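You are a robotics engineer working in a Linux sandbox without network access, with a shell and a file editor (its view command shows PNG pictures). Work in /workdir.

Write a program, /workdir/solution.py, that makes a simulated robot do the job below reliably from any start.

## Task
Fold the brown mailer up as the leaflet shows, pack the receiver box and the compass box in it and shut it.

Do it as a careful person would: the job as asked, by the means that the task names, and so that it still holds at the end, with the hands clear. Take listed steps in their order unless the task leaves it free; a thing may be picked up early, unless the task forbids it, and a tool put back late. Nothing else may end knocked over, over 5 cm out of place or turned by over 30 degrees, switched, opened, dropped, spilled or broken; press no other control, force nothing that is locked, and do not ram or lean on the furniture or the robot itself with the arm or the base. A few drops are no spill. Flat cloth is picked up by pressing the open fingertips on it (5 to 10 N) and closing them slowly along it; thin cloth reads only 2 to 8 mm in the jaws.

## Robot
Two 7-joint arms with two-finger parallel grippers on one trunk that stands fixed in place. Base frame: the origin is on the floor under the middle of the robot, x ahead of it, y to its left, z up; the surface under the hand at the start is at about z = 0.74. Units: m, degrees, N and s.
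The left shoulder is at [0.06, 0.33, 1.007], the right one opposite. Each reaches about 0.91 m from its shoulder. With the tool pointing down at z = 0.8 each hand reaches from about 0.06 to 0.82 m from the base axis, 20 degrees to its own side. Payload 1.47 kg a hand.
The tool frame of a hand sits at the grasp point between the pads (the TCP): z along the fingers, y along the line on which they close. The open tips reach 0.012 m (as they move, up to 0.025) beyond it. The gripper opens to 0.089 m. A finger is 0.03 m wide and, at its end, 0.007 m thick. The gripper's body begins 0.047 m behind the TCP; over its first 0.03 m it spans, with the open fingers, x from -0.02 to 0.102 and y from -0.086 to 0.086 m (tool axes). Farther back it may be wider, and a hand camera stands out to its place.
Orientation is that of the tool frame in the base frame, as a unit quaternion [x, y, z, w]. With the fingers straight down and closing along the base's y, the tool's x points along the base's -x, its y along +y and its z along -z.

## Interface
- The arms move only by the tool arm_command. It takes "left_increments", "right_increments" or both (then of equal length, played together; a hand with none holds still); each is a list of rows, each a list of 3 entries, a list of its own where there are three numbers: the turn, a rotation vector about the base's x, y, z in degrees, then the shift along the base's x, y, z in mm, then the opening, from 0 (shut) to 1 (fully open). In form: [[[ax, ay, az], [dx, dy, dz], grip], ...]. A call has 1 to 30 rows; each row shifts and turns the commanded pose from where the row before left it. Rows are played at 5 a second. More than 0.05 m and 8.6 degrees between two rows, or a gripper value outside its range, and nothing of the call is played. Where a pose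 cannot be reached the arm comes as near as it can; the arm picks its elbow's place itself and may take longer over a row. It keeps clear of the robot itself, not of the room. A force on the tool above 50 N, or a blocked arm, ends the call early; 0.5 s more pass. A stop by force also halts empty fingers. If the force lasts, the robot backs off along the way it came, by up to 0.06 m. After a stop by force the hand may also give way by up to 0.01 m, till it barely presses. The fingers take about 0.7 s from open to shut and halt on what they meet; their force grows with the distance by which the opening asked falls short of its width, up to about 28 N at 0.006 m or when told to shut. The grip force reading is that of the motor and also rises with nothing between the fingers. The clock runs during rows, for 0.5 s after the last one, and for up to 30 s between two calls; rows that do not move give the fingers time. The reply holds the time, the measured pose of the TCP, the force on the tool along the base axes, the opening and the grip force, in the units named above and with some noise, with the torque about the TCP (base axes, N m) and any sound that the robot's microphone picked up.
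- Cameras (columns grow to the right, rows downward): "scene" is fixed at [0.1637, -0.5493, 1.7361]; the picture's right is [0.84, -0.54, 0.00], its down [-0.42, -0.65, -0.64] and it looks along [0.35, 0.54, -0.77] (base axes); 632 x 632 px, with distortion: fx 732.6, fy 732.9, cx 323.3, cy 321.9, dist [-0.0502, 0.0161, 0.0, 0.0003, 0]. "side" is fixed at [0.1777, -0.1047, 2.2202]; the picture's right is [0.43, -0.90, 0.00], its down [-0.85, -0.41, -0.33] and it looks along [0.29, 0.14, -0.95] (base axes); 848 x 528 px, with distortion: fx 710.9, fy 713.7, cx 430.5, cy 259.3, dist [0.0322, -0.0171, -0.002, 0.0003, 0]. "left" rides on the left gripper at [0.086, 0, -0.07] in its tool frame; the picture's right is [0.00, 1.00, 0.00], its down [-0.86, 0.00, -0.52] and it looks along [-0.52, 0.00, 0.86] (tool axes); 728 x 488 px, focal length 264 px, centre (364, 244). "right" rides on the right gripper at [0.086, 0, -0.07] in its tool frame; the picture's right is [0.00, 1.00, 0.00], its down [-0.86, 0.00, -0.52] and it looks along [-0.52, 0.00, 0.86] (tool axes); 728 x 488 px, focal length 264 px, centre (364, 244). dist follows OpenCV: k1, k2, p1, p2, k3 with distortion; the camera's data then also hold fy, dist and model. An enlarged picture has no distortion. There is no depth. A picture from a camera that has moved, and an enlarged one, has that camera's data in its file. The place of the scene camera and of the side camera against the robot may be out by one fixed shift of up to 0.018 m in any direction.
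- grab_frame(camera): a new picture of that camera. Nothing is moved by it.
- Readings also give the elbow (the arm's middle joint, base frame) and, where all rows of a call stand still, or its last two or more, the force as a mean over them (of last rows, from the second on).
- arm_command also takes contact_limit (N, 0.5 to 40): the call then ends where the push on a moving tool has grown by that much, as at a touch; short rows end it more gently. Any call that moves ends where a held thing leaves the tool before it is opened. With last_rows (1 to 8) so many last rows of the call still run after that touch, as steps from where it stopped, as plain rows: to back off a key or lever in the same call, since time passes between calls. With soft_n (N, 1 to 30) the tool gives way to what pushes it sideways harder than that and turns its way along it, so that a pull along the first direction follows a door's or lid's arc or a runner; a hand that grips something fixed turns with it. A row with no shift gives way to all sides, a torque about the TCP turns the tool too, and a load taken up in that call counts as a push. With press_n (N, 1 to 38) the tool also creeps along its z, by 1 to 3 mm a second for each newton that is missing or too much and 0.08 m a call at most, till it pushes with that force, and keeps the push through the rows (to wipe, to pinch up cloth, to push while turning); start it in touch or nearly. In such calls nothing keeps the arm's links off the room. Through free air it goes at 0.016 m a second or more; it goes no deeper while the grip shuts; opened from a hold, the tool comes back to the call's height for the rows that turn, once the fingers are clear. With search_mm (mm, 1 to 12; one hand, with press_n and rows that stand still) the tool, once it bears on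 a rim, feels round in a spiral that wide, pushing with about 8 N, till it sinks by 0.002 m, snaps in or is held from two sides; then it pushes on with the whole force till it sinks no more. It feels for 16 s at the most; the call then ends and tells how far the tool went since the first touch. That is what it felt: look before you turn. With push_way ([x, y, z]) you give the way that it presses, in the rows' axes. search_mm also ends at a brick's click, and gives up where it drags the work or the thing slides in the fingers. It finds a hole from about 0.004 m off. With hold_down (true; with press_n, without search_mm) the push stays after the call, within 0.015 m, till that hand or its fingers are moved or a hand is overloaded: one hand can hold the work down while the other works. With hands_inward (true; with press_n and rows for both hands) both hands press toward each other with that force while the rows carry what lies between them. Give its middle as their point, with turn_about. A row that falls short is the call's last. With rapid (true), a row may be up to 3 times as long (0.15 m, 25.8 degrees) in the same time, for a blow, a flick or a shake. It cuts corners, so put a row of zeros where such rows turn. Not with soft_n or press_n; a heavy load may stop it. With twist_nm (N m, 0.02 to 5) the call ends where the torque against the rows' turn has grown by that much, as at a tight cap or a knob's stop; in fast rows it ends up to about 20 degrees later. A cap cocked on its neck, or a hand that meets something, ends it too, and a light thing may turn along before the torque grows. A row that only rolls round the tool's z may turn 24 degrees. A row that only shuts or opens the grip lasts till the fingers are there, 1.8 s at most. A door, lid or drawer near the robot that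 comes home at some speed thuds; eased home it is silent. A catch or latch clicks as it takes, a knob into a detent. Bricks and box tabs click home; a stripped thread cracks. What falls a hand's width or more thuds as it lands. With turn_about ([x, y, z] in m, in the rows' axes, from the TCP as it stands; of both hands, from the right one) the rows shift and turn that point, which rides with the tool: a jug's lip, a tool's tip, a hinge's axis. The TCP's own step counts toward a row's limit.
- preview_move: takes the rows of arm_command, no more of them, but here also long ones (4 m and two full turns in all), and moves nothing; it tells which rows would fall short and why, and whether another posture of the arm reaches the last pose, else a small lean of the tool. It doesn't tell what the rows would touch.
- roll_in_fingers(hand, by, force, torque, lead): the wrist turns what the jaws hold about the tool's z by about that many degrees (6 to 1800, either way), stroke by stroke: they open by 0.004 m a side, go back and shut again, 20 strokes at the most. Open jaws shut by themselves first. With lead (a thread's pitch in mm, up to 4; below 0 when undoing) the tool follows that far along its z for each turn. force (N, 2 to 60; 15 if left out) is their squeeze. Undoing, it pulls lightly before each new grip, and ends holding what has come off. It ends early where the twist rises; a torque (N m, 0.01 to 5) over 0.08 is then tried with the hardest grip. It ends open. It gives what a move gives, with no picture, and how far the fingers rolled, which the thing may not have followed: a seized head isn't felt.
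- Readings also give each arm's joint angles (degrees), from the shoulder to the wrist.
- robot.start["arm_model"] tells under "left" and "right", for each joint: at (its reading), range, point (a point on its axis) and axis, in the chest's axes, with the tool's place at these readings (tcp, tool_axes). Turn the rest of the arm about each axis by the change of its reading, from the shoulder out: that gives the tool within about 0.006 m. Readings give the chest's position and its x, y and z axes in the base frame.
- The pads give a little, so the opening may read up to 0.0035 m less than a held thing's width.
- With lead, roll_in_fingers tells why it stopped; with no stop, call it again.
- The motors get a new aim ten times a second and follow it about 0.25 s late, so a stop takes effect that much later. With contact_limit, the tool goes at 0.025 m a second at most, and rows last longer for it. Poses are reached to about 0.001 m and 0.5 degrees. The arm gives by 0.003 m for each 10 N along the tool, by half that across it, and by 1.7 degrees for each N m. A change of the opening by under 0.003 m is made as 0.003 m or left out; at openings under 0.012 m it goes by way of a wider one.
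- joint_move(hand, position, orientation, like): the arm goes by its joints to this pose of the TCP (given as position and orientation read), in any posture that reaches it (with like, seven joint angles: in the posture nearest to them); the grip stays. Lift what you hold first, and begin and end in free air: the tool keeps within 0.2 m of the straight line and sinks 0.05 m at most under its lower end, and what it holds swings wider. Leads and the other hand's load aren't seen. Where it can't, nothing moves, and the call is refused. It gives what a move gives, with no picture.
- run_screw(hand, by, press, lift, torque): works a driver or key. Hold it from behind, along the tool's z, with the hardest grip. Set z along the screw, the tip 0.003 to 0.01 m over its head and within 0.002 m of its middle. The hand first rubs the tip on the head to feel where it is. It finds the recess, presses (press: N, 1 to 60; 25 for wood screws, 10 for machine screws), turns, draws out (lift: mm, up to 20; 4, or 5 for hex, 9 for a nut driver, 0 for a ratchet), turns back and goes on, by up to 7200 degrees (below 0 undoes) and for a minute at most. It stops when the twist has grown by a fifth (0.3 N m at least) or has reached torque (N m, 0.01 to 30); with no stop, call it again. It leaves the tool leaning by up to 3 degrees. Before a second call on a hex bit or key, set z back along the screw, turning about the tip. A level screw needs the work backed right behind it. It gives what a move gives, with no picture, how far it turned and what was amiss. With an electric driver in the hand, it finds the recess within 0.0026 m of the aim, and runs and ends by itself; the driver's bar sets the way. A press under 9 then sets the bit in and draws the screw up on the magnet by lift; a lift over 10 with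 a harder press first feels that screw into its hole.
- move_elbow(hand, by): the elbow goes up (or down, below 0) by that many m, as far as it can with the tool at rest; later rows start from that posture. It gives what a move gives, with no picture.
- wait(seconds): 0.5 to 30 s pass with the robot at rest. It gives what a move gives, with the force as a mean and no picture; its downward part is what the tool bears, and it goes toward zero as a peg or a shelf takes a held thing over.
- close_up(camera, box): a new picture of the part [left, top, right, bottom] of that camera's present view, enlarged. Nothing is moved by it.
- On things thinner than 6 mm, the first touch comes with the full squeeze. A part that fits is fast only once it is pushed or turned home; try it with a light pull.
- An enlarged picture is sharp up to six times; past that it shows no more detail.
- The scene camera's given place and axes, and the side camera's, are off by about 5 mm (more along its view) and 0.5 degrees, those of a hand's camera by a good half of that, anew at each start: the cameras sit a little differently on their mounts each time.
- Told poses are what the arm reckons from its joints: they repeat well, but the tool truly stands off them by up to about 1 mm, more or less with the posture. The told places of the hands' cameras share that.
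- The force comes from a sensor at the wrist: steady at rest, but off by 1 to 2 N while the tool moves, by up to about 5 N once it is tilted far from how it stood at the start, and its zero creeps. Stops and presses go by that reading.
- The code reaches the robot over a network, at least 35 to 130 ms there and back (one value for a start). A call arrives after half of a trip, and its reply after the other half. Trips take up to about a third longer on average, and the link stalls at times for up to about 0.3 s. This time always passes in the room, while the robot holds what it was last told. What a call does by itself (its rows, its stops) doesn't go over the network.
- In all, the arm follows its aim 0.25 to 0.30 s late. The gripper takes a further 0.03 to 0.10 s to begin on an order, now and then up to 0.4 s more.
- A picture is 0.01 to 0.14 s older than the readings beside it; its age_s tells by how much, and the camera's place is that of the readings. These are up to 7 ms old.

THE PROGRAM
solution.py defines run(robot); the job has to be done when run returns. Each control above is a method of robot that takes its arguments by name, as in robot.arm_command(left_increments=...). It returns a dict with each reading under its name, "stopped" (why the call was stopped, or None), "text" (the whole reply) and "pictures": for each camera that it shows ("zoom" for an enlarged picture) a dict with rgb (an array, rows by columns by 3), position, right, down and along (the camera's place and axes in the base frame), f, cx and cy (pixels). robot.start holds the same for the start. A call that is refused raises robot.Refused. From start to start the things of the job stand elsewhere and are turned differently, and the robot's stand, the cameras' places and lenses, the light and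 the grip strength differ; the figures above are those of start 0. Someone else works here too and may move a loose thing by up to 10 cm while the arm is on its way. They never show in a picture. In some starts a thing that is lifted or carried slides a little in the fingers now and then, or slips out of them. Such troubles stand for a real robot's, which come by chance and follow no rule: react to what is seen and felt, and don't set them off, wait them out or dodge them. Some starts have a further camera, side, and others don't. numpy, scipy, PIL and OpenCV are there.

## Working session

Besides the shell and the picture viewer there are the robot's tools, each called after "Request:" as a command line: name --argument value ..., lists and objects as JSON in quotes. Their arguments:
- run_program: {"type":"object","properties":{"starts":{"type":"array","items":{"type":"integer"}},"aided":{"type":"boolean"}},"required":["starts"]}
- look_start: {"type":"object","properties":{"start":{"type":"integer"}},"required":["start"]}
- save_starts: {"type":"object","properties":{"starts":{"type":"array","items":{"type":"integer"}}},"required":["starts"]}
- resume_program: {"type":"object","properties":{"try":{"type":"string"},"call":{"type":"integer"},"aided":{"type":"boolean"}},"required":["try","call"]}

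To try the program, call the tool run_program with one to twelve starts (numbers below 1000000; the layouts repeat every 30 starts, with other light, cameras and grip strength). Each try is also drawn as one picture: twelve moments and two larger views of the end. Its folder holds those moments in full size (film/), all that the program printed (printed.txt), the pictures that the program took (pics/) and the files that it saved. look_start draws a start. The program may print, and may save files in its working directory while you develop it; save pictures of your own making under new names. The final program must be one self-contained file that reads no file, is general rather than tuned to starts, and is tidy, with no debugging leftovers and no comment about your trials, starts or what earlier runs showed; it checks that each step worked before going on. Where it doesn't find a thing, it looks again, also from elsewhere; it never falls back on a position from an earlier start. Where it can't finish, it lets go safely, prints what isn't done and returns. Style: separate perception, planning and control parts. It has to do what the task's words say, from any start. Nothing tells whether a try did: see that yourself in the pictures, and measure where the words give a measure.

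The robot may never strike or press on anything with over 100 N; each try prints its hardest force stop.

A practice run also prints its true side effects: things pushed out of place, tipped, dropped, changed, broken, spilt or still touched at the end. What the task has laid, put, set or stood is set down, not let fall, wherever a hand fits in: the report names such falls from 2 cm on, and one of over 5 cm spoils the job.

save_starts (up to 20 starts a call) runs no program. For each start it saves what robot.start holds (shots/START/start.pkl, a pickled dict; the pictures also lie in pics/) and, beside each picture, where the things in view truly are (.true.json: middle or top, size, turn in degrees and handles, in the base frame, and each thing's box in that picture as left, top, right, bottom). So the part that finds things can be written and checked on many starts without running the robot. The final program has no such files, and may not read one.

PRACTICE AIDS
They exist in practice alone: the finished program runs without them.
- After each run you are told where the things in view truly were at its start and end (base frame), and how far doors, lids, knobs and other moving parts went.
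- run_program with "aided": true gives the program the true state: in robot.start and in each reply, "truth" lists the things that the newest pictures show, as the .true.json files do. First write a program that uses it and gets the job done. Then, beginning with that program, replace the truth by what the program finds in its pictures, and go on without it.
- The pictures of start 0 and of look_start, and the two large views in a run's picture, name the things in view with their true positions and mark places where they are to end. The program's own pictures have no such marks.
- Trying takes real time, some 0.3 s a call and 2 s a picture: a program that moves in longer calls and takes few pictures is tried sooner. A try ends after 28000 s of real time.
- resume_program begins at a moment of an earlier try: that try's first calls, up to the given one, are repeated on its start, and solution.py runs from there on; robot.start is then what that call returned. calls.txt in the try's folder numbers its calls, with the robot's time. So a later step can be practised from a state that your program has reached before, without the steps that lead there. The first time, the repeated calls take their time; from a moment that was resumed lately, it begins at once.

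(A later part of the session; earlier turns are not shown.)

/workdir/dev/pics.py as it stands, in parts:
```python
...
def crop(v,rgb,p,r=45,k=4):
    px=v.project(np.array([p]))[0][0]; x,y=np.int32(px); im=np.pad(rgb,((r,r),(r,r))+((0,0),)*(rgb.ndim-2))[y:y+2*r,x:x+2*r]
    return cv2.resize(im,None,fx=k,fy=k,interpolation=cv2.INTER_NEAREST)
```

View /workdir/dev/m135.png

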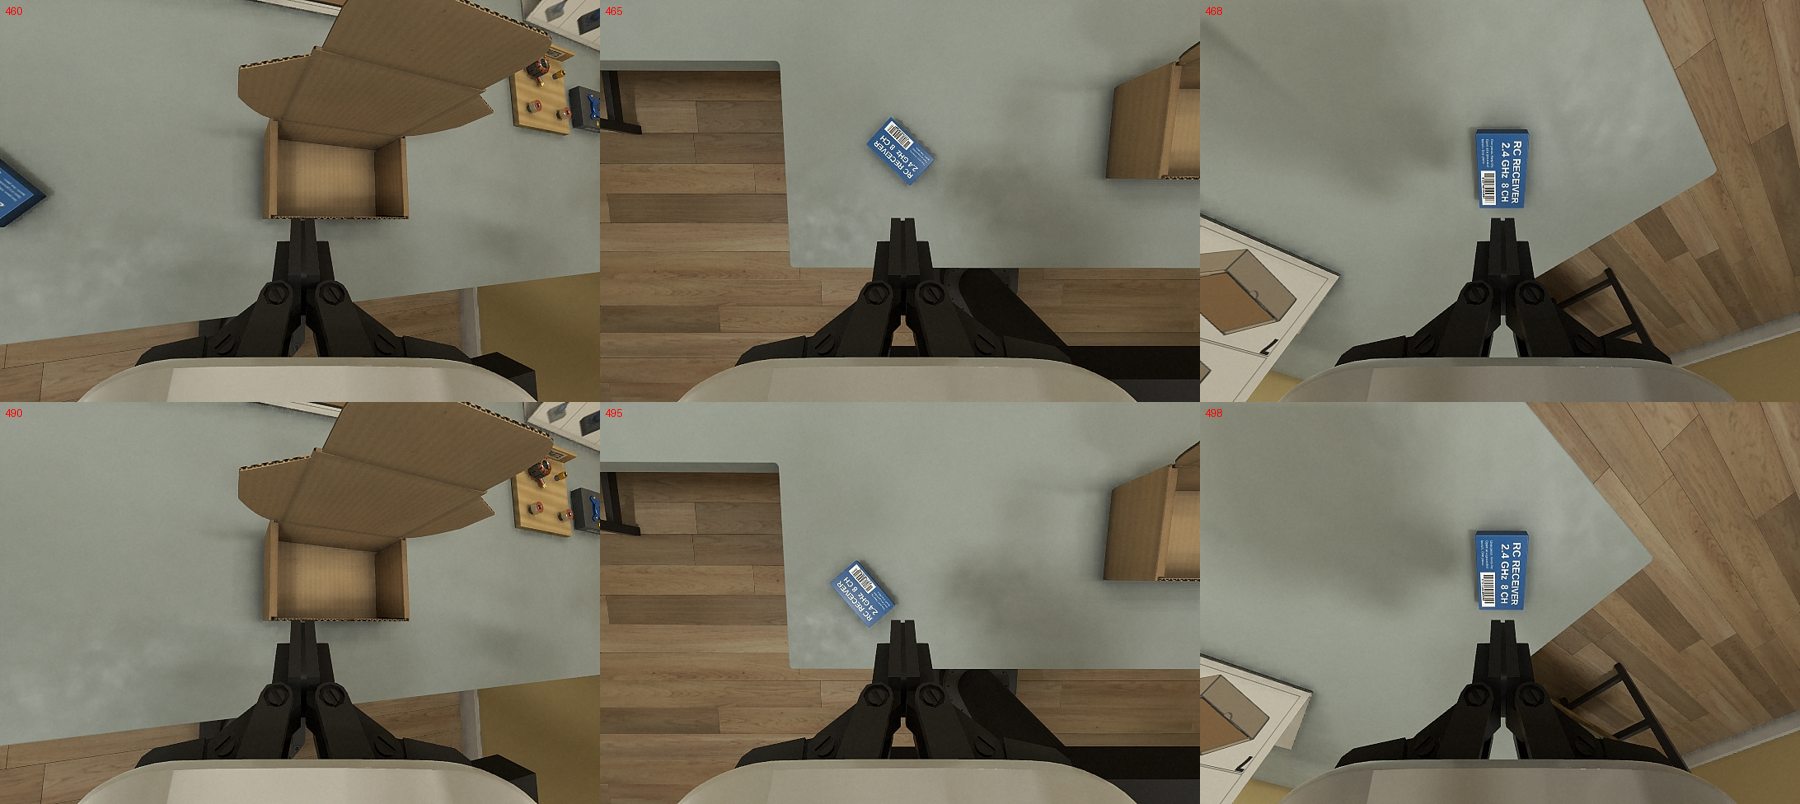

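Request:
run_program --starts '[171,172,175,176,178,179]'

```text
start 171: the program ran to its end; ended at 1428 s after 601 calls; force stops 0; side effects: none; picture: runs/089_start171/film.png
truly, at the start (base frame, m): brown mailer middle [0.512, 0.037, 0.741], turned -112.0 degrees; receiver box middle [0.61, 0.419, 0.748], turned -161.0 degrees; brown mailer inside top [0.516, 0.036, 0.743], turned -112.0 degrees; compass box middle [0.61, -0.237, 0.748], turned 1.0 degrees; brown mailer right inner wall middle [0.442, -0.137, 0.741], turned to 0.0 degrees (shut 90.0, open 0.0); brown mailer right wall top middle [0.454, -0.107, 0.741], turned to 0.0 degrees (shut 90.0, open 0.0); brown mailer right outer wall middle [0.466, -0.077, 0.741], turned to -0.0 degrees (shut 90.0, open 0.0); brown mailer left front ear middle [0.476, 0.175, 0.741], turned to -0.0 degrees (shut 90.0, open 0.0); brown mailer right front ear middle [0.39, -0.038, 0.741], turned to -0.0 degrees (shut 90.0, open 0.0); brown mailer right back ear middle [0.548, -0.101, 0.741], turned to 0.0 degrees (shut 90.0, open 0.0); brown mailer left inner wall middle [0.582, 0.212, 0.741], turned to 0.0 degrees (shut 90.0, open 0.0); brown mailer left wall top middle [0.57, 0.182, 0.741], turned to 0.0 degrees (shut 90.0, open 0.0); brown mailer left outer wall middle [0.558, 0.151, 0.741], turned to -0.0 degrees (shut 90.0, open 0.0); brown mailer right lid wing middle [0.632, -0.123, 0.741], turned to 0.0 degrees (shut 90.0, open 0.0); brown mailer front wall middle [0.432, 0.069, 0.741], turned to 0.0 degrees (shut 90.0, open 0.0); brown mailer back wall middle [0.592, 0.005, 0.741], turned to -0.0 degrees (shut 90.0, open 0.0)
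truly, at the end (base frame, m): brown mailer middle [0.506, 0.003, 0.741], turned -87.0 degrees; receiver box middle [0.502, 0.039, 0.751], turned 4.0 degrees; brown mailer inside top [0.51, 0.003, 0.743], turned -87.0 degrees; compass box middle [0.505, -0.029, 0.751], turned -177.0 degrees; brown mailer left wall top middle [0.501, 0.093, 0.801], turned to 87.8 degrees (shut 90.0, open 0.0); brown mailer right wall top middle [0.511, -0.087, 0.801], turned to 88.2 degrees (shut 90.0, open 0.0); brown mailer left front ear middle [0.469, 0.091, 0.77], turned to 89.5 degrees (shut 90.0, open 0.0); brown mailer left outer wall middle [0.501, 0.096, 0.771], turned to 89.5 degrees (shut 90.0, open 0.0); brown mailer right front ear middle [0.48, -0.089, 0.77], turned to 89.5 degrees (shut 90.0, open 0.0); brown mailer left inner wall middle [0.501, 0.089, 0.772], turned to 91.5 degrees (shut 90.0, open 0.0); brown mailer right outer wall middle [0.512, -0.091, 0.771], turned to 89.5 degrees (shut 90.0, open 0.0); brown mailer left lid wing middle [0.502, 0.085, 0.777], turned to 89.0 degrees (shut 90.0, open 0.0); brown mailer left back ear middle [0.532, 0.094, 0.769], turned to 89.5 degrees (shut 90.0, open 0.0); brown mailer right inner wall middle [0.511, -0.084, 0.772], turned to 91.1 degrees (shut 90.0, open 0.0); brown mailer right lid wing middle [0.511, -0.08, 0.777], turned to 89.0 degrees (shut 90.0, open 0.0); ball bearing middle [0.745, -0.455, 0.763], turned -90.0 degrees
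truly, parts that move: brown mailer right inner wall turns from 90 (shut) to 0 (open) degrees: 0 at the start, 0 to 110.2 on the way, 91.1 at the end; brown mailer right wall top turns from 90 (shut) to 0 (open) degrees: 0 at the start, -0.8 to 99.2 on the way, 88.2 at the end; brown mailer right outer wall turns from 90 (shut) to 0 (open) degrees: -0 at the start, -0 to 90.4 on the way, 89.5 at the end; brown mailer left front ear turns from 90 (shut) to 0 (open) degrees: -0 at the start, -17.8 to 153.7 on the way, 89.5 at the end; brown mailer right front ear turns from 90 (shut) to 0 (open) degrees: -0 at the start, -17.8 to 153.2 on the way, 89.5 at the end; brown mailer right back ear turns from 90 (shut) to 0 (open) degrees: 0 at the start, -13.8 to 151.6 on the way, 89.5 at the end; brown mailer left inner wall turns from 90 (shut) to 0 (open) degrees: 0 at the start, 0 to 109.4 on the way, 91.5 at the end; brown mailer left wall top turns from 90 (shut) to 0 (open) degrees: 0 at the start, 0 to 98.8 on the way, 87.8 at the end
The mailer is folded, packed and shut.

start 172: the program ran to its end; ended at 1445 s after 603 calls; force stops 0; side effects: none; picture: runs/089_start172/film.png
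truly, at the start (base frame, m): brown mailer middle [0.592, -0.025, 0.741], turned 18.0 degrees; receiver box middle [0.608, 0.302, 0.748], turned 55.0 degrees; brown mailer inside top [0.591, -0.021, 0.743], turned 18.0 degrees; compass box middle [0.549, -0.319, 0.748], turned 12.0 degrees; brown mailer left lid wing middle [0.441, 0.106, 0.741], turned to 0.0 degrees (shut 90.0, open 0.0); brown mailer lid middle [0.54, 0.138, 0.741], turned to -0.0 degrees (shut 90.0, open 0.0); brown mailer tuck flap middle [0.515, 0.214, 0.741], turned to -0.0 degrees (shut 90.0, open 0.0); brown mailer left back ear middle [0.457, 0.021, 0.741], turned to 0.0 degrees (shut 90.0, open 0.0); brown mailer left front ear middle [0.509, -0.14, 0.741], turned to -0.0 degrees (shut 90.0, open 0.0); brown mailer left inner wall middle [0.414, -0.083, 0.741], turned to 0.0 degrees (shut 90.0, open 0.0); brown mailer left wall top middle [0.444, -0.073, 0.741], turned to 0.0 degrees (shut 90.0, open 0.0); brown mailer back wall middle [0.566, 0.057, 0.741], turned to -0.0 degrees (shut 90.0, open 0.0); brown mailer left outer wall middle [0.475, -0.062, 0.741], turned to -0.0 degrees (shut 90.0, open 0.0); brown mailer right lid wing middle [0.638, 0.17, 0.741], turned to 0.0 degrees (shut 90.0, open 0.0); brown mailer front wall middle [0.619, -0.106, 0.741], turned to 0.0 degrees (shut 90.0, open 0.0); brown mailer right back ear middle [0.676, 0.091, 0.741], turned to 0.0 degrees (shut 90.0, open 0.0)
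truly, at the end (base frame, m): brown mailer middle [0.509, 0.023, 0.741], turned -90.0 degrees; receiver box middle [0.509, 0.059, 0.751], turned -1.0 degrees; brown mailer inside top [0.513, 0.023, 0.743], turned -90.0 degrees; compass box middle [0.507, -0.006, 0.751], turned 178.0 degrees; brown mailer left wall top middle [0.51, 0.113, 0.8], turned to 93.8 degrees (shut 90.0, open 0.0); brown mailer left front ear middle [0.478, 0.113, 0.77], turned to 89.5 degrees (shut 90.0, open 0.0); brown mailer left outer wall middle [0.51, 0.117, 0.771], turned to 89.6 degrees (shut 90.0, open 0.0); brown mailer left lid wing middle [0.51, 0.106, 0.777], turned to 88.3 degrees (shut 90.0, open 0.0); brown mailer left inner wall middle [0.51, 0.11, 0.771], turned to 86.0 degrees (shut 90.0, open 0.0); brown mailer left back ear middle [0.541, 0.113, 0.769], turned to 89.5 degrees (shut 90.0, open 0.0); brown mailer right wall top middle [0.508, -0.067, 0.8], turned to 91.6 degrees (shut 90.0, open 0.0); brown mailer right front ear middle [0.476, -0.067, 0.77], turned to 89.5 degrees (shut 90.0, open 0.0); brown mailer right outer wall middle [0.508, -0.07, 0.771], turned to 89.5 degrees (shut 90.0, open 0.0); brown mailer right inner wall middle [0.508, -0.063, 0.771], turned to 87.7 degrees (shut 90.0, open 0.0); brown mailer right lid wing middle [0.509, -0.059, 0.777], turned to 89.0 degrees (shut 90.0, open 0.0); brown mailer right back ear middle [0.539, -0.067, 0.769], turned to 89.5 degrees (shut 90.0, open 0.0)
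truly, parts that move: brown mailer left lid wing turns from 90 (shut) to 0 (open) degrees: 0 at the start, -22.5 to 143.7 on the way, 88.3 at the end; brown mailer lid turns from 90 (shut) to 0 (open) degrees: -0 at the start, -2.3 to 91.2 on the way, 91.1 at the end; brown mailer tuck flap turns from 90 (shut) to 0 (open) degrees: -0 at the start, -0.1 to 128.7 on the way, 88.4 at the end; brown mailer left back ear turns from 90 (shut) to 0 (open) degrees: 0 at the start, -14 to 149.8 on the way, 89.5 at the end; brown mailer left front ear turns from 90 (shut) to 0 (open) degrees: -0 at the start, -12.3 to 151.6 on the way, 89.5 at the end; brown mailer left inner wall turns from 90 (shut) to 0 (open) degrees: 0 at the start, 0 to 108.2 on the way, 86 at the end; brown mailer left wall top turns from 90 (shut) to 0 (open) degrees: 0 at the start, 0 to 98.8 on the way, 93.8 at the end; brown mailer back wall turns from 90 (shut) to 0 (open) degrees: -0 at the start, -0 to 142.8 on the way, 91.2 at the end
The mailer is folded, packed and shut.

start 175: the program ran to its end; ended at 1419 s after 601 calls; force stops 0; side effects: none; picture: runs/089_start175/film.png
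truly, at the start (base frame, m): brown mailer middle [0.517, -0.04, 0.741], turned 27.0 degrees; receiver box middle [0.511, 0.303, 0.748], turned -8.0 degrees; brown mailer inside top [0.516, -0.036, 0.743], turned 27.0 degrees; compass box middle [0.513, -0.332, 0.748], turned 53.0 degrees; brown mailer tuck flap middle [0.404, 0.184, 0.741], turned to -0.0 degrees (shut 90.0, open 0.0); brown mailer lid middle [0.44, 0.112, 0.741], turned to -0.0 degrees (shut 90.0, open 0.0); brown mailer right lid wing middle [0.532, 0.16, 0.741], turned to 0.0 degrees (shut 90.0, open 0.0); brown mailer left lid wing middle [0.348, 0.066, 0.741], turned to 0.0 degrees (shut 90.0, open 0.0); brown mailer back wall middle [0.478, 0.037, 0.741], turned to -0.0 degrees (shut 90.0, open 0.0); brown mailer right back ear middle [0.582, 0.087, 0.741], turned to 0.0 degrees (shut 90.0, open 0.0); brown mailer left back ear middle [0.377, -0.016, 0.741], turned to 0.0 degrees (shut 90.0, open 0.0); brown mailer left front ear middle [0.453, -0.167, 0.741], turned to -0.0 degrees (shut 90.0, open 0.0); brown mailer left inner wall middle [0.35, -0.125, 0.741], turned to 0.0 degrees (shut 90.0, open 0.0); brown mailer left wall top middle [0.378, -0.111, 0.741], turned to -0.0 degrees (shut 90.0, open 0.0); brown mailer left outer wall middle [0.408, -0.096, 0.741], turned to -0.0 degrees (shut 90.0, open 0.0); brown mailer right outer wall middle [0.627, 0.016, 0.741], turned to -0.0 degrees (shut 90.0, open 0.0)
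truly, at the end (base frame, m): brown mailer middle [0.511, 0.024, 0.741], turned -90.0 degrees; receiver box middle [0.51, 0.058, 0.751], turned -180.0 degrees; brown mailer inside top [0.515, 0.024, 0.743], turned -90.0 degrees; compass box middle [0.509, -0.007, 0.751], turned 180.0 degrees; brown mailer left wall top middle [0.511, 0.114, 0.801], turned to 88.5 degrees (shut 90.0, open 0.0); brown mailer left front ear middle [0.479, 0.114, 0.77], turned to 89.5 degrees (shut 90.0, open 0.0); brown mailer left outer wall middle [0.511, 0.117, 0.771], turned to 89.5 degrees (shut 90.0, open 0.0); ball bearing middle [0.695, -0.505, 0.763], turned -90.0 degrees; brown mailer left inner wall middle [0.511, 0.11, 0.772], turned to 90.8 degrees (shut 90.0, open 0.0); brown mailer left lid wing middle [0.511, 0.106, 0.777], turned to 89.0 degrees (shut 90.0, open 0.0); brown mailer left back ear middle [0.542, 0.114, 0.769], turned to 89.5 degrees (shut 90.0, open 0.0); brown mailer right wall top middle [0.511, -0.067, 0.801], turned to 90.1 degrees (shut 90.0, open 0.0); brown mailer right front ear middle [0.479, -0.066, 0.77], turned to 89.5 degrees (shut 90.0, open 0.0); brown mailer right outer wall middle [0.511, -0.07, 0.771], turned to 89.5 degrees (shut 90.0, open 0.0); brown mailer right inner wall middle [0.511, -0.063, 0.771], turned to 89.2 degrees (shut 90.0, open 0.0); brown mailer right lid wing middle [0.512, -0.059, 0.777], turned to 89.0 degrees (shut 90.0, open 0.0)
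truly, parts that move: brown mailer tuck flap turns from 90 (shut) to 0 (open) degrees: -0 at the start, -0.3 to 120 on the way, 88.7 at the end; brown mailer lid turns from 90 (shut) to 0 (open) degrees: -0 at the start, -2.2 to 90.9 on the way, 90.9 at the end; brown mailer right lid wing turns from 90 (shut) to 0 (open) degrees: 0 at the start, 0 to 146.7 on the way, 89 at the end; brown mailer left lid wing turns from 90 (shut) to 0 (open) degrees: 0 at the start, -21.8 to 146.1 on the way, 89 at the end; brown mailer back wall turns from 90 (shut) to 0 (open) degrees: -0 at the start, -0 to 142.2 on the way, 91.2 at the end; brown mailer right back ear turns from 90 (shut) to 0 (open) degrees: 0 at the start, -12.7 to 151.5 on the way, 89.5 at the end; brown mailer left back ear turns from 90 (shut) to 0 (open) degrees: 0 at the start, -12.7 to 150.4 on the way, 89.5 at the end; brown mailer left front ear turns from 90 (shut) to 0 (open) degrees: -0 at the start, -11.3 to 151.2 on the way, 89.5 at the end
The mailer is folded, packed and shut.

start 176: the program ran to its end; ended at 1592 s after 665 calls; force stops 0; side effects: none; picture: runs/089_start176/film.png
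truly, at the start (base frame, m): brown mailer middle [0.522, 0.103, 0.741], turned -87.0 degrees; receiver box middle [0.565, 0.381, 0.748], turned -115.0 degrees; brown mailer inside top [0.526, 0.103, 0.743], turned -87.0 degrees; compass box middle [0.6, -0.261, 0.748], turned -117.0 degrees; brown mailer right inner wall middle [0.531, -0.085, 0.741], turned to 0.0 degrees (shut 90.0, open 0.0); brown mailer right wall top middle [0.53, -0.053, 0.741], turned to 0.0 degrees (shut 90.0, open 0.0); brown mailer right front ear middle [0.443, -0.016, 0.741], turned to -0.0 degrees (shut 90.0, open 0.0); brown mailer right outer wall middle [0.528, -0.02, 0.741], turned to -0.0 degrees (shut 90.0, open 0.0); brown mailer left front ear middle [0.433, 0.214, 0.741], turned to -0.0 degrees (shut 90.0, open 0.0); brown mailer left outer wall middle [0.517, 0.226, 0.741], turned to -0.0 degrees (shut 90.0, open 0.0); brown mailer left wall top middle [0.515, 0.259, 0.741], turned to 0.0 degrees (shut 90.0, open 0.0); brown mailer left inner wall middle [0.514, 0.291, 0.741], turned to 0.0 degrees (shut 90.0, open 0.0); brown mailer front wall middle [0.437, 0.099, 0.741], turned to 0.0 degrees (shut 90.0, open 0.0); brown mailer right back ear middle [0.612, -0.008, 0.741], turned to 0.0 degrees (shut 90.0, open 0.0); brown mailer left back ear middle [0.602, 0.222, 0.741], turned to 0.0 degrees (shut 90.0, open 0.0); brown mailer back wall middle [0.609, 0.107, 0.741], turned to -0.0 degrees (shut 90.0, open 0.0)
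truly, at the end (base frame, m): brown mailer middle [0.51, 0.073, 0.741], turned -90.0 degrees; receiver box middle [0.51, 0.109, 0.751], turned 179.0 degrees; brown mailer inside top [0.514, 0.073, 0.743], turned -90.0 degrees; compass box middle [0.507, 0.043, 0.751], turned -1.0 degrees; brown mailer left wall top middle [0.511, 0.164, 0.801], turned to 88.5 degrees (shut 90.0, open 0.0); brown mailer left front ear middle [0.479, 0.164, 0.77], turned to 89.5 degrees (shut 90.0, open 0.0); brown mailer left outer wall middle [0.511, 0.167, 0.771], turned to 89.5 degrees (shut 90.0, open 0.0); brown mailer left lid wing middle [0.511, 0.156, 0.777], turned to 89.0 degrees (shut 90.0, open 0.0); brown mailer left inner wall middle [0.511, 0.16, 0.772], turned to 90.8 degrees (shut 90.0, open 0.0); brown mailer left back ear middle [0.542, 0.163, 0.769], turned to 89.5 degrees (shut 90.0, open 0.0); brown mailer lid middle [0.51, 0.073, 0.799], turned to 90.9 degrees (shut 90.0, open 0.0); brown mailer front wall middle [0.453, 0.074, 0.771], turned to 89.2 degrees (shut 90.0, open 0.0); brown mailer tuck flap middle [0.456, 0.074, 0.77], turned to 88.7 degrees (shut 90.0, open 0.0); ball bearing middle [0.745, -0.455, 0.763], turned -90.0 degrees; brown mailer back wall middle [0.566, 0.073, 0.771], turned to 91.2 degrees (shut 90.0, open 0.0); ball bearing middle [0.745, -0.56, 0.763], turned -90.0 degrees
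truly, parts that move: brown mailer right inner wall turns from 90 (shut) to 0 (open) degrees: 0 at the start, 0 to 110.4 on the way, 90.3 at the end; brown mailer right wall top turns from 90 (shut) to 0 (open) degrees: 0 at the start, -0.8 to 99.3 on the way, 89 at the end; brown mailer right front ear turns from 90 (shut) to 0 (open) degrees: -0 at the start, -13.8 to 152.5 on the way, 89.5 at the end; brown mailer right outer wall turns from 90 (shut) to 0 (open) degrees: -0 at the start, -0.1 to 90.4 on the way, 89.5 at the end; brown mailer left front ear turns from 90 (shut) to 0 (open) degrees: -0 at the start, -13.8 to 153.4 on the way, 89.5 at the end; brown mailer left outer wall turns from 90 (shut) to 0 (open) degrees: -0 at the start, -0 to 94.2 on the way, 89.5 at the end; brown mailer left wall top turns from 90 (shut) to 0 (open) degrees: 0 at the start, 0 to 98.5 on the way, 88.5 at the end; brown mailer left inner wall turns from 90 (shut) to 0 (open) degrees: 0 at the start, 0 to 107.6 on the way, 90.8 at the end
Trying to raise the back wall: the mailer has slid in the fingers.
The mailer is folded, packed and shut.

start 178: the program ran to its end; ended at 1415 s after 607 calls; force stops 0; side effects: none; picture: runs/089_start178/film.png
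truly, at the start (base frame, m): brown mailer middle [0.548, -0.045, 0.741], turned -112.0 degrees; receiver box middle [0.64, 0.268, 0.748], turned -14.0 degrees; brown mailer inside top [0.552, -0.046, 0.743], turned -112.0 degrees; compass box middle [0.669, -0.378, 0.748], turned -64.0 degrees; brown mailer left front ear middle [0.512, 0.093, 0.741], turned to -0.0 degrees (shut 90.0, open 0.0); brown mailer front wall middle [0.468, -0.013, 0.741], turned to 0.0 degrees (shut 90.0, open 0.0); brown mailer left wall top middle [0.606, 0.1, 0.741], turned to 0.0 degrees (shut 90.0, open 0.0); brown mailer left outer wall middle [0.593, 0.069, 0.741], turned to -0.0 degrees (shut 90.0, open 0.0); brown mailer left inner wall middle [0.617, 0.13, 0.741], turned to 0.0 degrees (shut 90.0, open 0.0); brown mailer left back ear middle [0.669, 0.031, 0.741], turned to 0.0 degrees (shut 90.0, open 0.0); brown mailer right front ear middle [0.427, -0.12, 0.741], turned to -0.0 degrees (shut 90.0, open 0.0); brown mailer back wall middle [0.628, -0.077, 0.741], turned to -0.0 degrees (shut 90.0, open 0.0); brown mailer right outer wall middle [0.503, -0.159, 0.741], turned to -0.0 degrees (shut 90.0, open 0.0)
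truly, at the end (base frame, m): brown mailer middle [0.526, -0.003, 0.741], turned -88.0 degrees; receiver box middle [0.526, 0.033, 0.751], turned -178.0 degrees; brown mailer inside top [0.53, -0.003, 0.743], turned -88.0 degrees; compass box middle [0.528, -0.034, 0.751], turned 1.0 degrees; brown mailer right wall top middle [0.529, -0.093, 0.801], turned to 89.3 degrees (shut 90.0, open 0.0); brown mailer left wall top middle [0.524, 0.087, 0.801], turned to 89.2 degrees (shut 90.0, open 0.0); brown mailer right front ear middle [0.497, -0.094, 0.77], turned to 89.5 degrees (shut 90.0, open 0.0); brown mailer right outer wall middle [0.529, -0.096, 0.771], turned to 89.5 degrees (shut 90.0, open 0.0); brown mailer left front ear middle [0.492, 0.086, 0.77], turned to 89.5 degrees (shut 90.0, open 0.0); brown mailer left outer wall middle [0.524, 0.091, 0.771], turned to 89.5 degrees (shut 90.0, open 0.0); brown mailer right inner wall middle [0.529, -0.089, 0.772], turned to 90.0 degrees (shut 90.0, open 0.0); brown mailer right lid wing middle [0.529, -0.085, 0.777], turned to 89.0 degrees (shut 90.0, open 0.0); brown mailer left inner wall middle [0.524, 0.083, 0.772], turned to 90.1 degrees (shut 90.0, open 0.0); brown mailer left lid wing middle [0.524, 0.079, 0.777], turned to 89.0 degrees (shut 90.0, open 0.0); brown mailer right back ear middle [0.56, -0.092, 0.769], turned to 89.5 degrees (shut 90.0, open 0.0); brown mailer left back ear middle [0.555, 0.088, 0.769], turned to 89.5 degrees (shut 90.0, open 0.0)
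truly, parts that move: brown mailer left front ear turns from 90 (shut) to 0 (open) degrees: -0 at the start, -12.7 to 151.3 on the way, 89.5 at the end; brown mailer front wall turns from 90 (shut) to 0 (open) degrees: 0 at the start, 0 to 141 on the way, 89.2 at the end; brown mailer left wall top turns from 90 (shut) to 0 (open) degrees: 0 at the start, 0 to 99.1 on the way, 89.2 at the end; brown mailer left outer wall turns from 90 (shut) to 0 (open) degrees: -0 at the start, -0 to 94.1 on the way, 89.5 at the end; brown mailer left inner wall turns from 90 (shut) to 0 (open) degrees: 0 at the start, 0 to 109.6 on the way, 90.1 at the end; brown mailer left back ear turns from 90 (shut) to 0 (open) degrees: 0 at the start, -12.9 to 149.2 on the way, 89.5 at the end; brown mailer right front ear turns from 90 (shut) to 0 (open) degrees: -0 at the start, -12.7 to 151.9 on the way, 89.5 at the end; brown mailer back wall turns from 90 (shut) to 0 (open) degrees: -0 at the start, -0 to 142.3 on the way, 91.2 at the end
The mailer is folded, packed and shut.

start 179: the program ran to its end; ended at 1368 s after 602 calls; force stops 0; side effects: none; picture: runs/089_start179/film.png
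truly, at the start (base frame, m): brown mailer middle [0.52, -0.09, 0.741], turned -15.0 degrees; receiver box middle [0.498, 0.261, 0.748], turned -165.0 degrees; brown mailer inside top [0.521, -0.086, 0.743], turned -15.0 degrees; compass box middle [0.533, -0.368, 0.748], turned -151.0 degrees; brown mailer left lid wing middle [0.466, 0.103, 0.741], turned to 0.0 degrees (shut 90.0, open 0.0); brown mailer left back ear middle [0.432, 0.022, 0.741], turned to 0.0 degrees (shut 90.0, open 0.0); brown mailer lid middle [0.565, 0.074, 0.741], turned to -0.0 degrees (shut 90.0, open 0.0); brown mailer tuck flap middle [0.587, 0.152, 0.741], turned to -0.0 degrees (shut 90.0, open 0.0); brown mailer back wall middle [0.543, -0.007, 0.741], turned to -0.0 degrees (shut 90.0, open 0.0); brown mailer front wall middle [0.498, -0.173, 0.741], turned to 0.0 degrees (shut 90.0, open 0.0); brown mailer left outer wall middle [0.402, -0.057, 0.741], turned to -0.0 degrees (shut 90.0, open 0.0); brown mailer left wall top middle [0.37, -0.049, 0.741], turned to -0.0 degrees (shut 90.0, open 0.0); brown mailer right front ear middle [0.609, -0.202, 0.741], turned to -0.0 degrees (shut 90.0, open 0.0); brown mailer left inner wall middle [0.339, -0.04, 0.741], turned to -0.0 degrees (shut 90.0, open 0.0); brown mailer left front ear middle [0.387, -0.141, 0.741], turned to -0.0 degrees (shut 90.0, open 0.0); brown mailer right lid wing middle [0.666, 0.048, 0.741], turned to 0.0 degrees (shut 90.0, open 0.0)
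truly, at the end (base frame, m): brown mailer middle [0.507, -0.002, 0.741], turned -89.0 degrees; receiver box middle [0.5, 0.032, 0.751], turned 1.0 degrees; brown mailer inside top [0.511, -0.002, 0.743], turned -89.0 degrees; compass box middle [0.505, -0.033, 0.751], turned 0.0 degrees; brown mailer right wall top middle [0.508, -0.092, 0.801], turned to 87.9 degrees (shut 90.0, open 0.0); brown mailer left wall top middle [0.507, 0.088, 0.801], turned to 88.0 degrees (shut 90.0, open 0.0); brown mailer right front ear middle [0.476, -0.092, 0.77], turned to 89.5 degrees (shut 90.0, open 0.0); brown mailer right outer wall middle [0.508, -0.095, 0.771], turned to 89.5 degrees (shut 90.0, open 0.0); brown mailer left front ear middle [0.475, 0.088, 0.77], turned to 89.5 degrees (shut 90.0, open 0.0); brown mailer left outer wall middle [0.507, 0.092, 0.771], turned to 89.5 degrees (shut 90.0, open 0.0); ball bearing middle [0.695, -0.555, 0.763], turned -90.0 degrees; brown mailer right inner wall middle [0.508, -0.088, 0.772], turned to 91.4 degrees (shut 90.0, open 0.0); brown mailer right lid wing middle [0.509, -0.084, 0.777], turned to 89.0 degrees (shut 90.0, open 0.0); brown mailer left inner wall middle [0.507, 0.084, 0.772], turned to 91.3 degrees (shut 90.0, open 0.0); brown mailer left lid wing middle [0.507, 0.08, 0.777], turned to 89.0 degrees (shut 90.0, open 0.0); brown mailer right back ear middle [0.539, -0.092, 0.769], turned to 89.5 degrees (shut 90.0, open 0.0)
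truly, parts that move: brown mailer left lid wing turns from 90 (shut) to 0 (open) degrees: 0 at the start, -22.6 to 144.7 on the way, 89 at the end; brown mailer left back ear turns from 90 (shut) to 0 (open) degrees: 0 at the start, -14.1 to 147.9 on the way, 89.5 at the end; brown mailer lid turns from 90 (shut) to 0 (open) degrees: -0 at the start, -1.4 to 91.2 on the way, 91.2 at the end; brown mailer tuck flap turns from 90 (shut) to 0 (open) degrees: -0 at the start, -0.9 to 120 on the way, 88.4 at the end; brown mailer back wall turns from 90 (shut) to 0 (open) degrees: -0 at the start, -0 to 142.8 on the way, 91.2 at the end; brown mailer front wall turns from 90 (shut) to 0 (open) degrees: 0 at the start, 0 to 141.4 on the way, 89.2 at the end; brown mailer left outer wall turns from 90 (shut) to 0 (open) degrees: -0 at the start, -0 to 93.8 on the way, 89.5 at the end; brown mailer left wall top turns from 90 (shut) to 0 (open) degrees: -0 at the start, -0 to 98.8 on the way, 88 at the end
The mailer is folded, packed and shut.
```

```bash
cd /workdir && python3 - <<'E'
import glob,os
from PIL import Image, ImageDraw
ds=sorted(glob.glob('runs/089_start*'))
W,H=540,425
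m=Image.new('RGB',(W*3,H*2))
for i,d in enumerate(ds):
    f=sorted(glob.glob(d+'/pics/*_right.png'),key=lambda p:int(os.path.basename(p).split('_')[0]))[-1]
    im=Image.open(f).convert('RGB').crop((200,90,500,326)).resize((W,H),Image.LANCZOS)
    ImageDraw.Draw(im).text((5,5),d.split('/')[-1]+' '+os.path.basename(f),fill=(255,0,0))
    m.paste(im,((i%3)*W,(i//3)*H))
m.save('dev/m089.png')
E
cmp solution.py final_v3.py && echo same
grep -nE "open\(|\.save\(|imwrite|truth|pickle|np\.load|start [0-9]+|trial|debug|TODO" solution.py | head; grep -n "^import\|^from\|^def run\|^# ---\|^# ===" solution.py; grep -H -v "folded, packed" runs/08[789]_start*/printed.txt
```

```text
same
6:from collections import namedtuple
7:from functools import partial
8:from itertools import chain, product
10:import cv2
11:import numpy as np
12:from scipy.optimize import least_squares
13:from scipy.spatial.distance import cdist
14:from scipy.spatial.transform import Rotation
16:# ======================================================================================
18:# ======================================================================================
122:# ======================================================================================
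124:# ======================================================================================
478:# ======================================================================================
480:# ======================================================================================
941:# ======================================================================================
943:# ======================================================================================
1224:# ======================================================================================
1226:# ======================================================================================
1739:def run(robot):
runs/087_start135/printed.txt:Trying to pack the receiver box: the left jaws shut to 0.0 mm.
runs/087_start143/printed.txt:Trying to pack the compass box: the compass box slipped out.
runs/088_start159/printed.txt:Trying to roll the left side wall: the mailer has slid in the fingers.
runs/089_start176/printed.txt:Trying to raise the back wall: the mailer has slid in the fingers.
```

View /workdir/dev/m089.png

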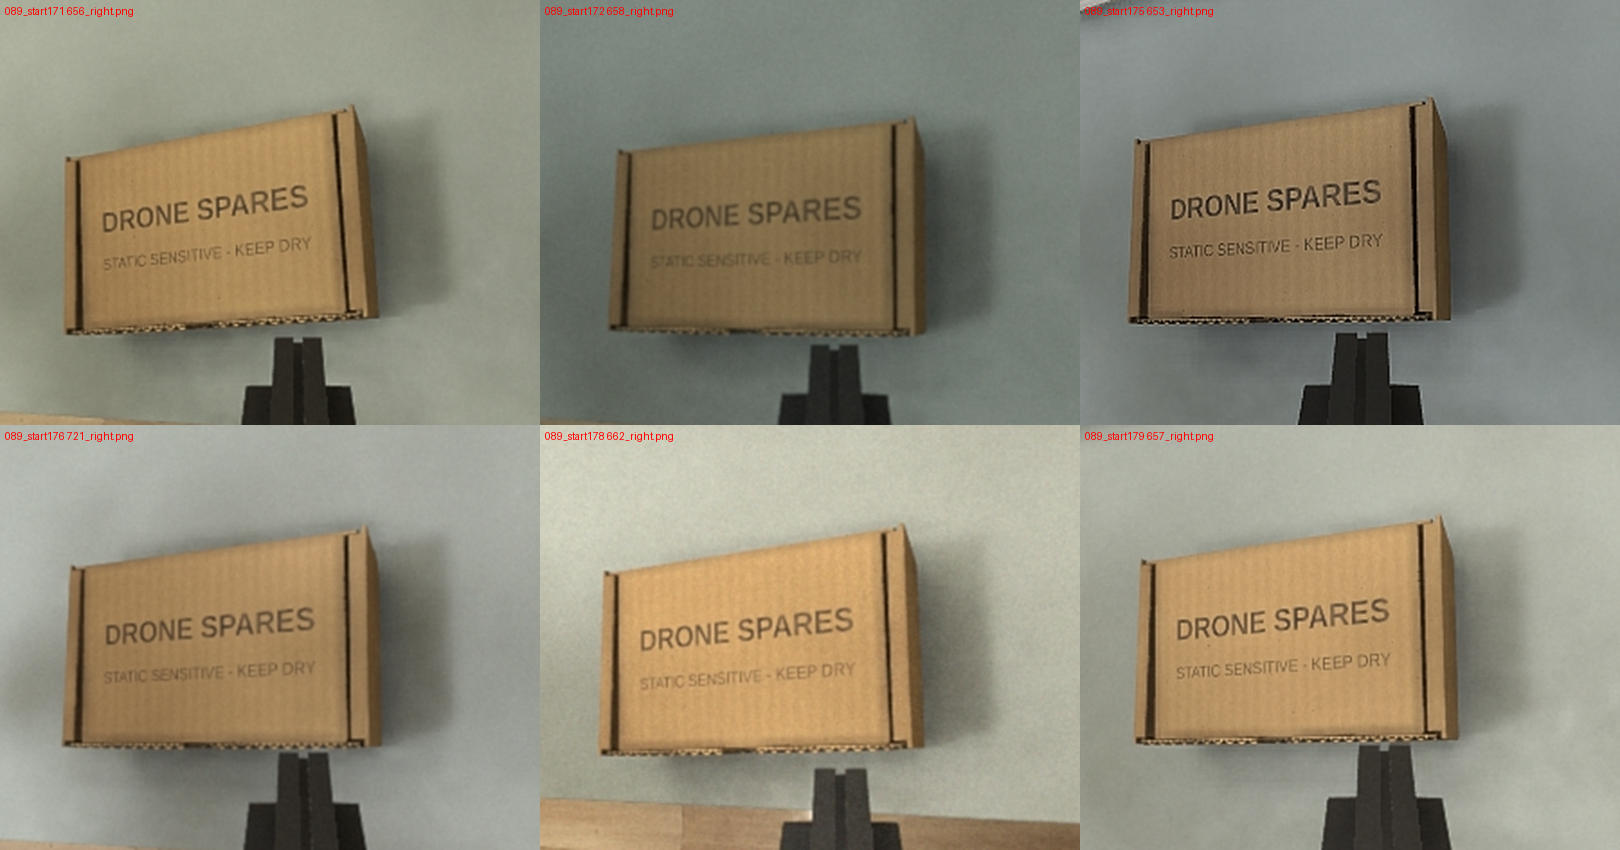

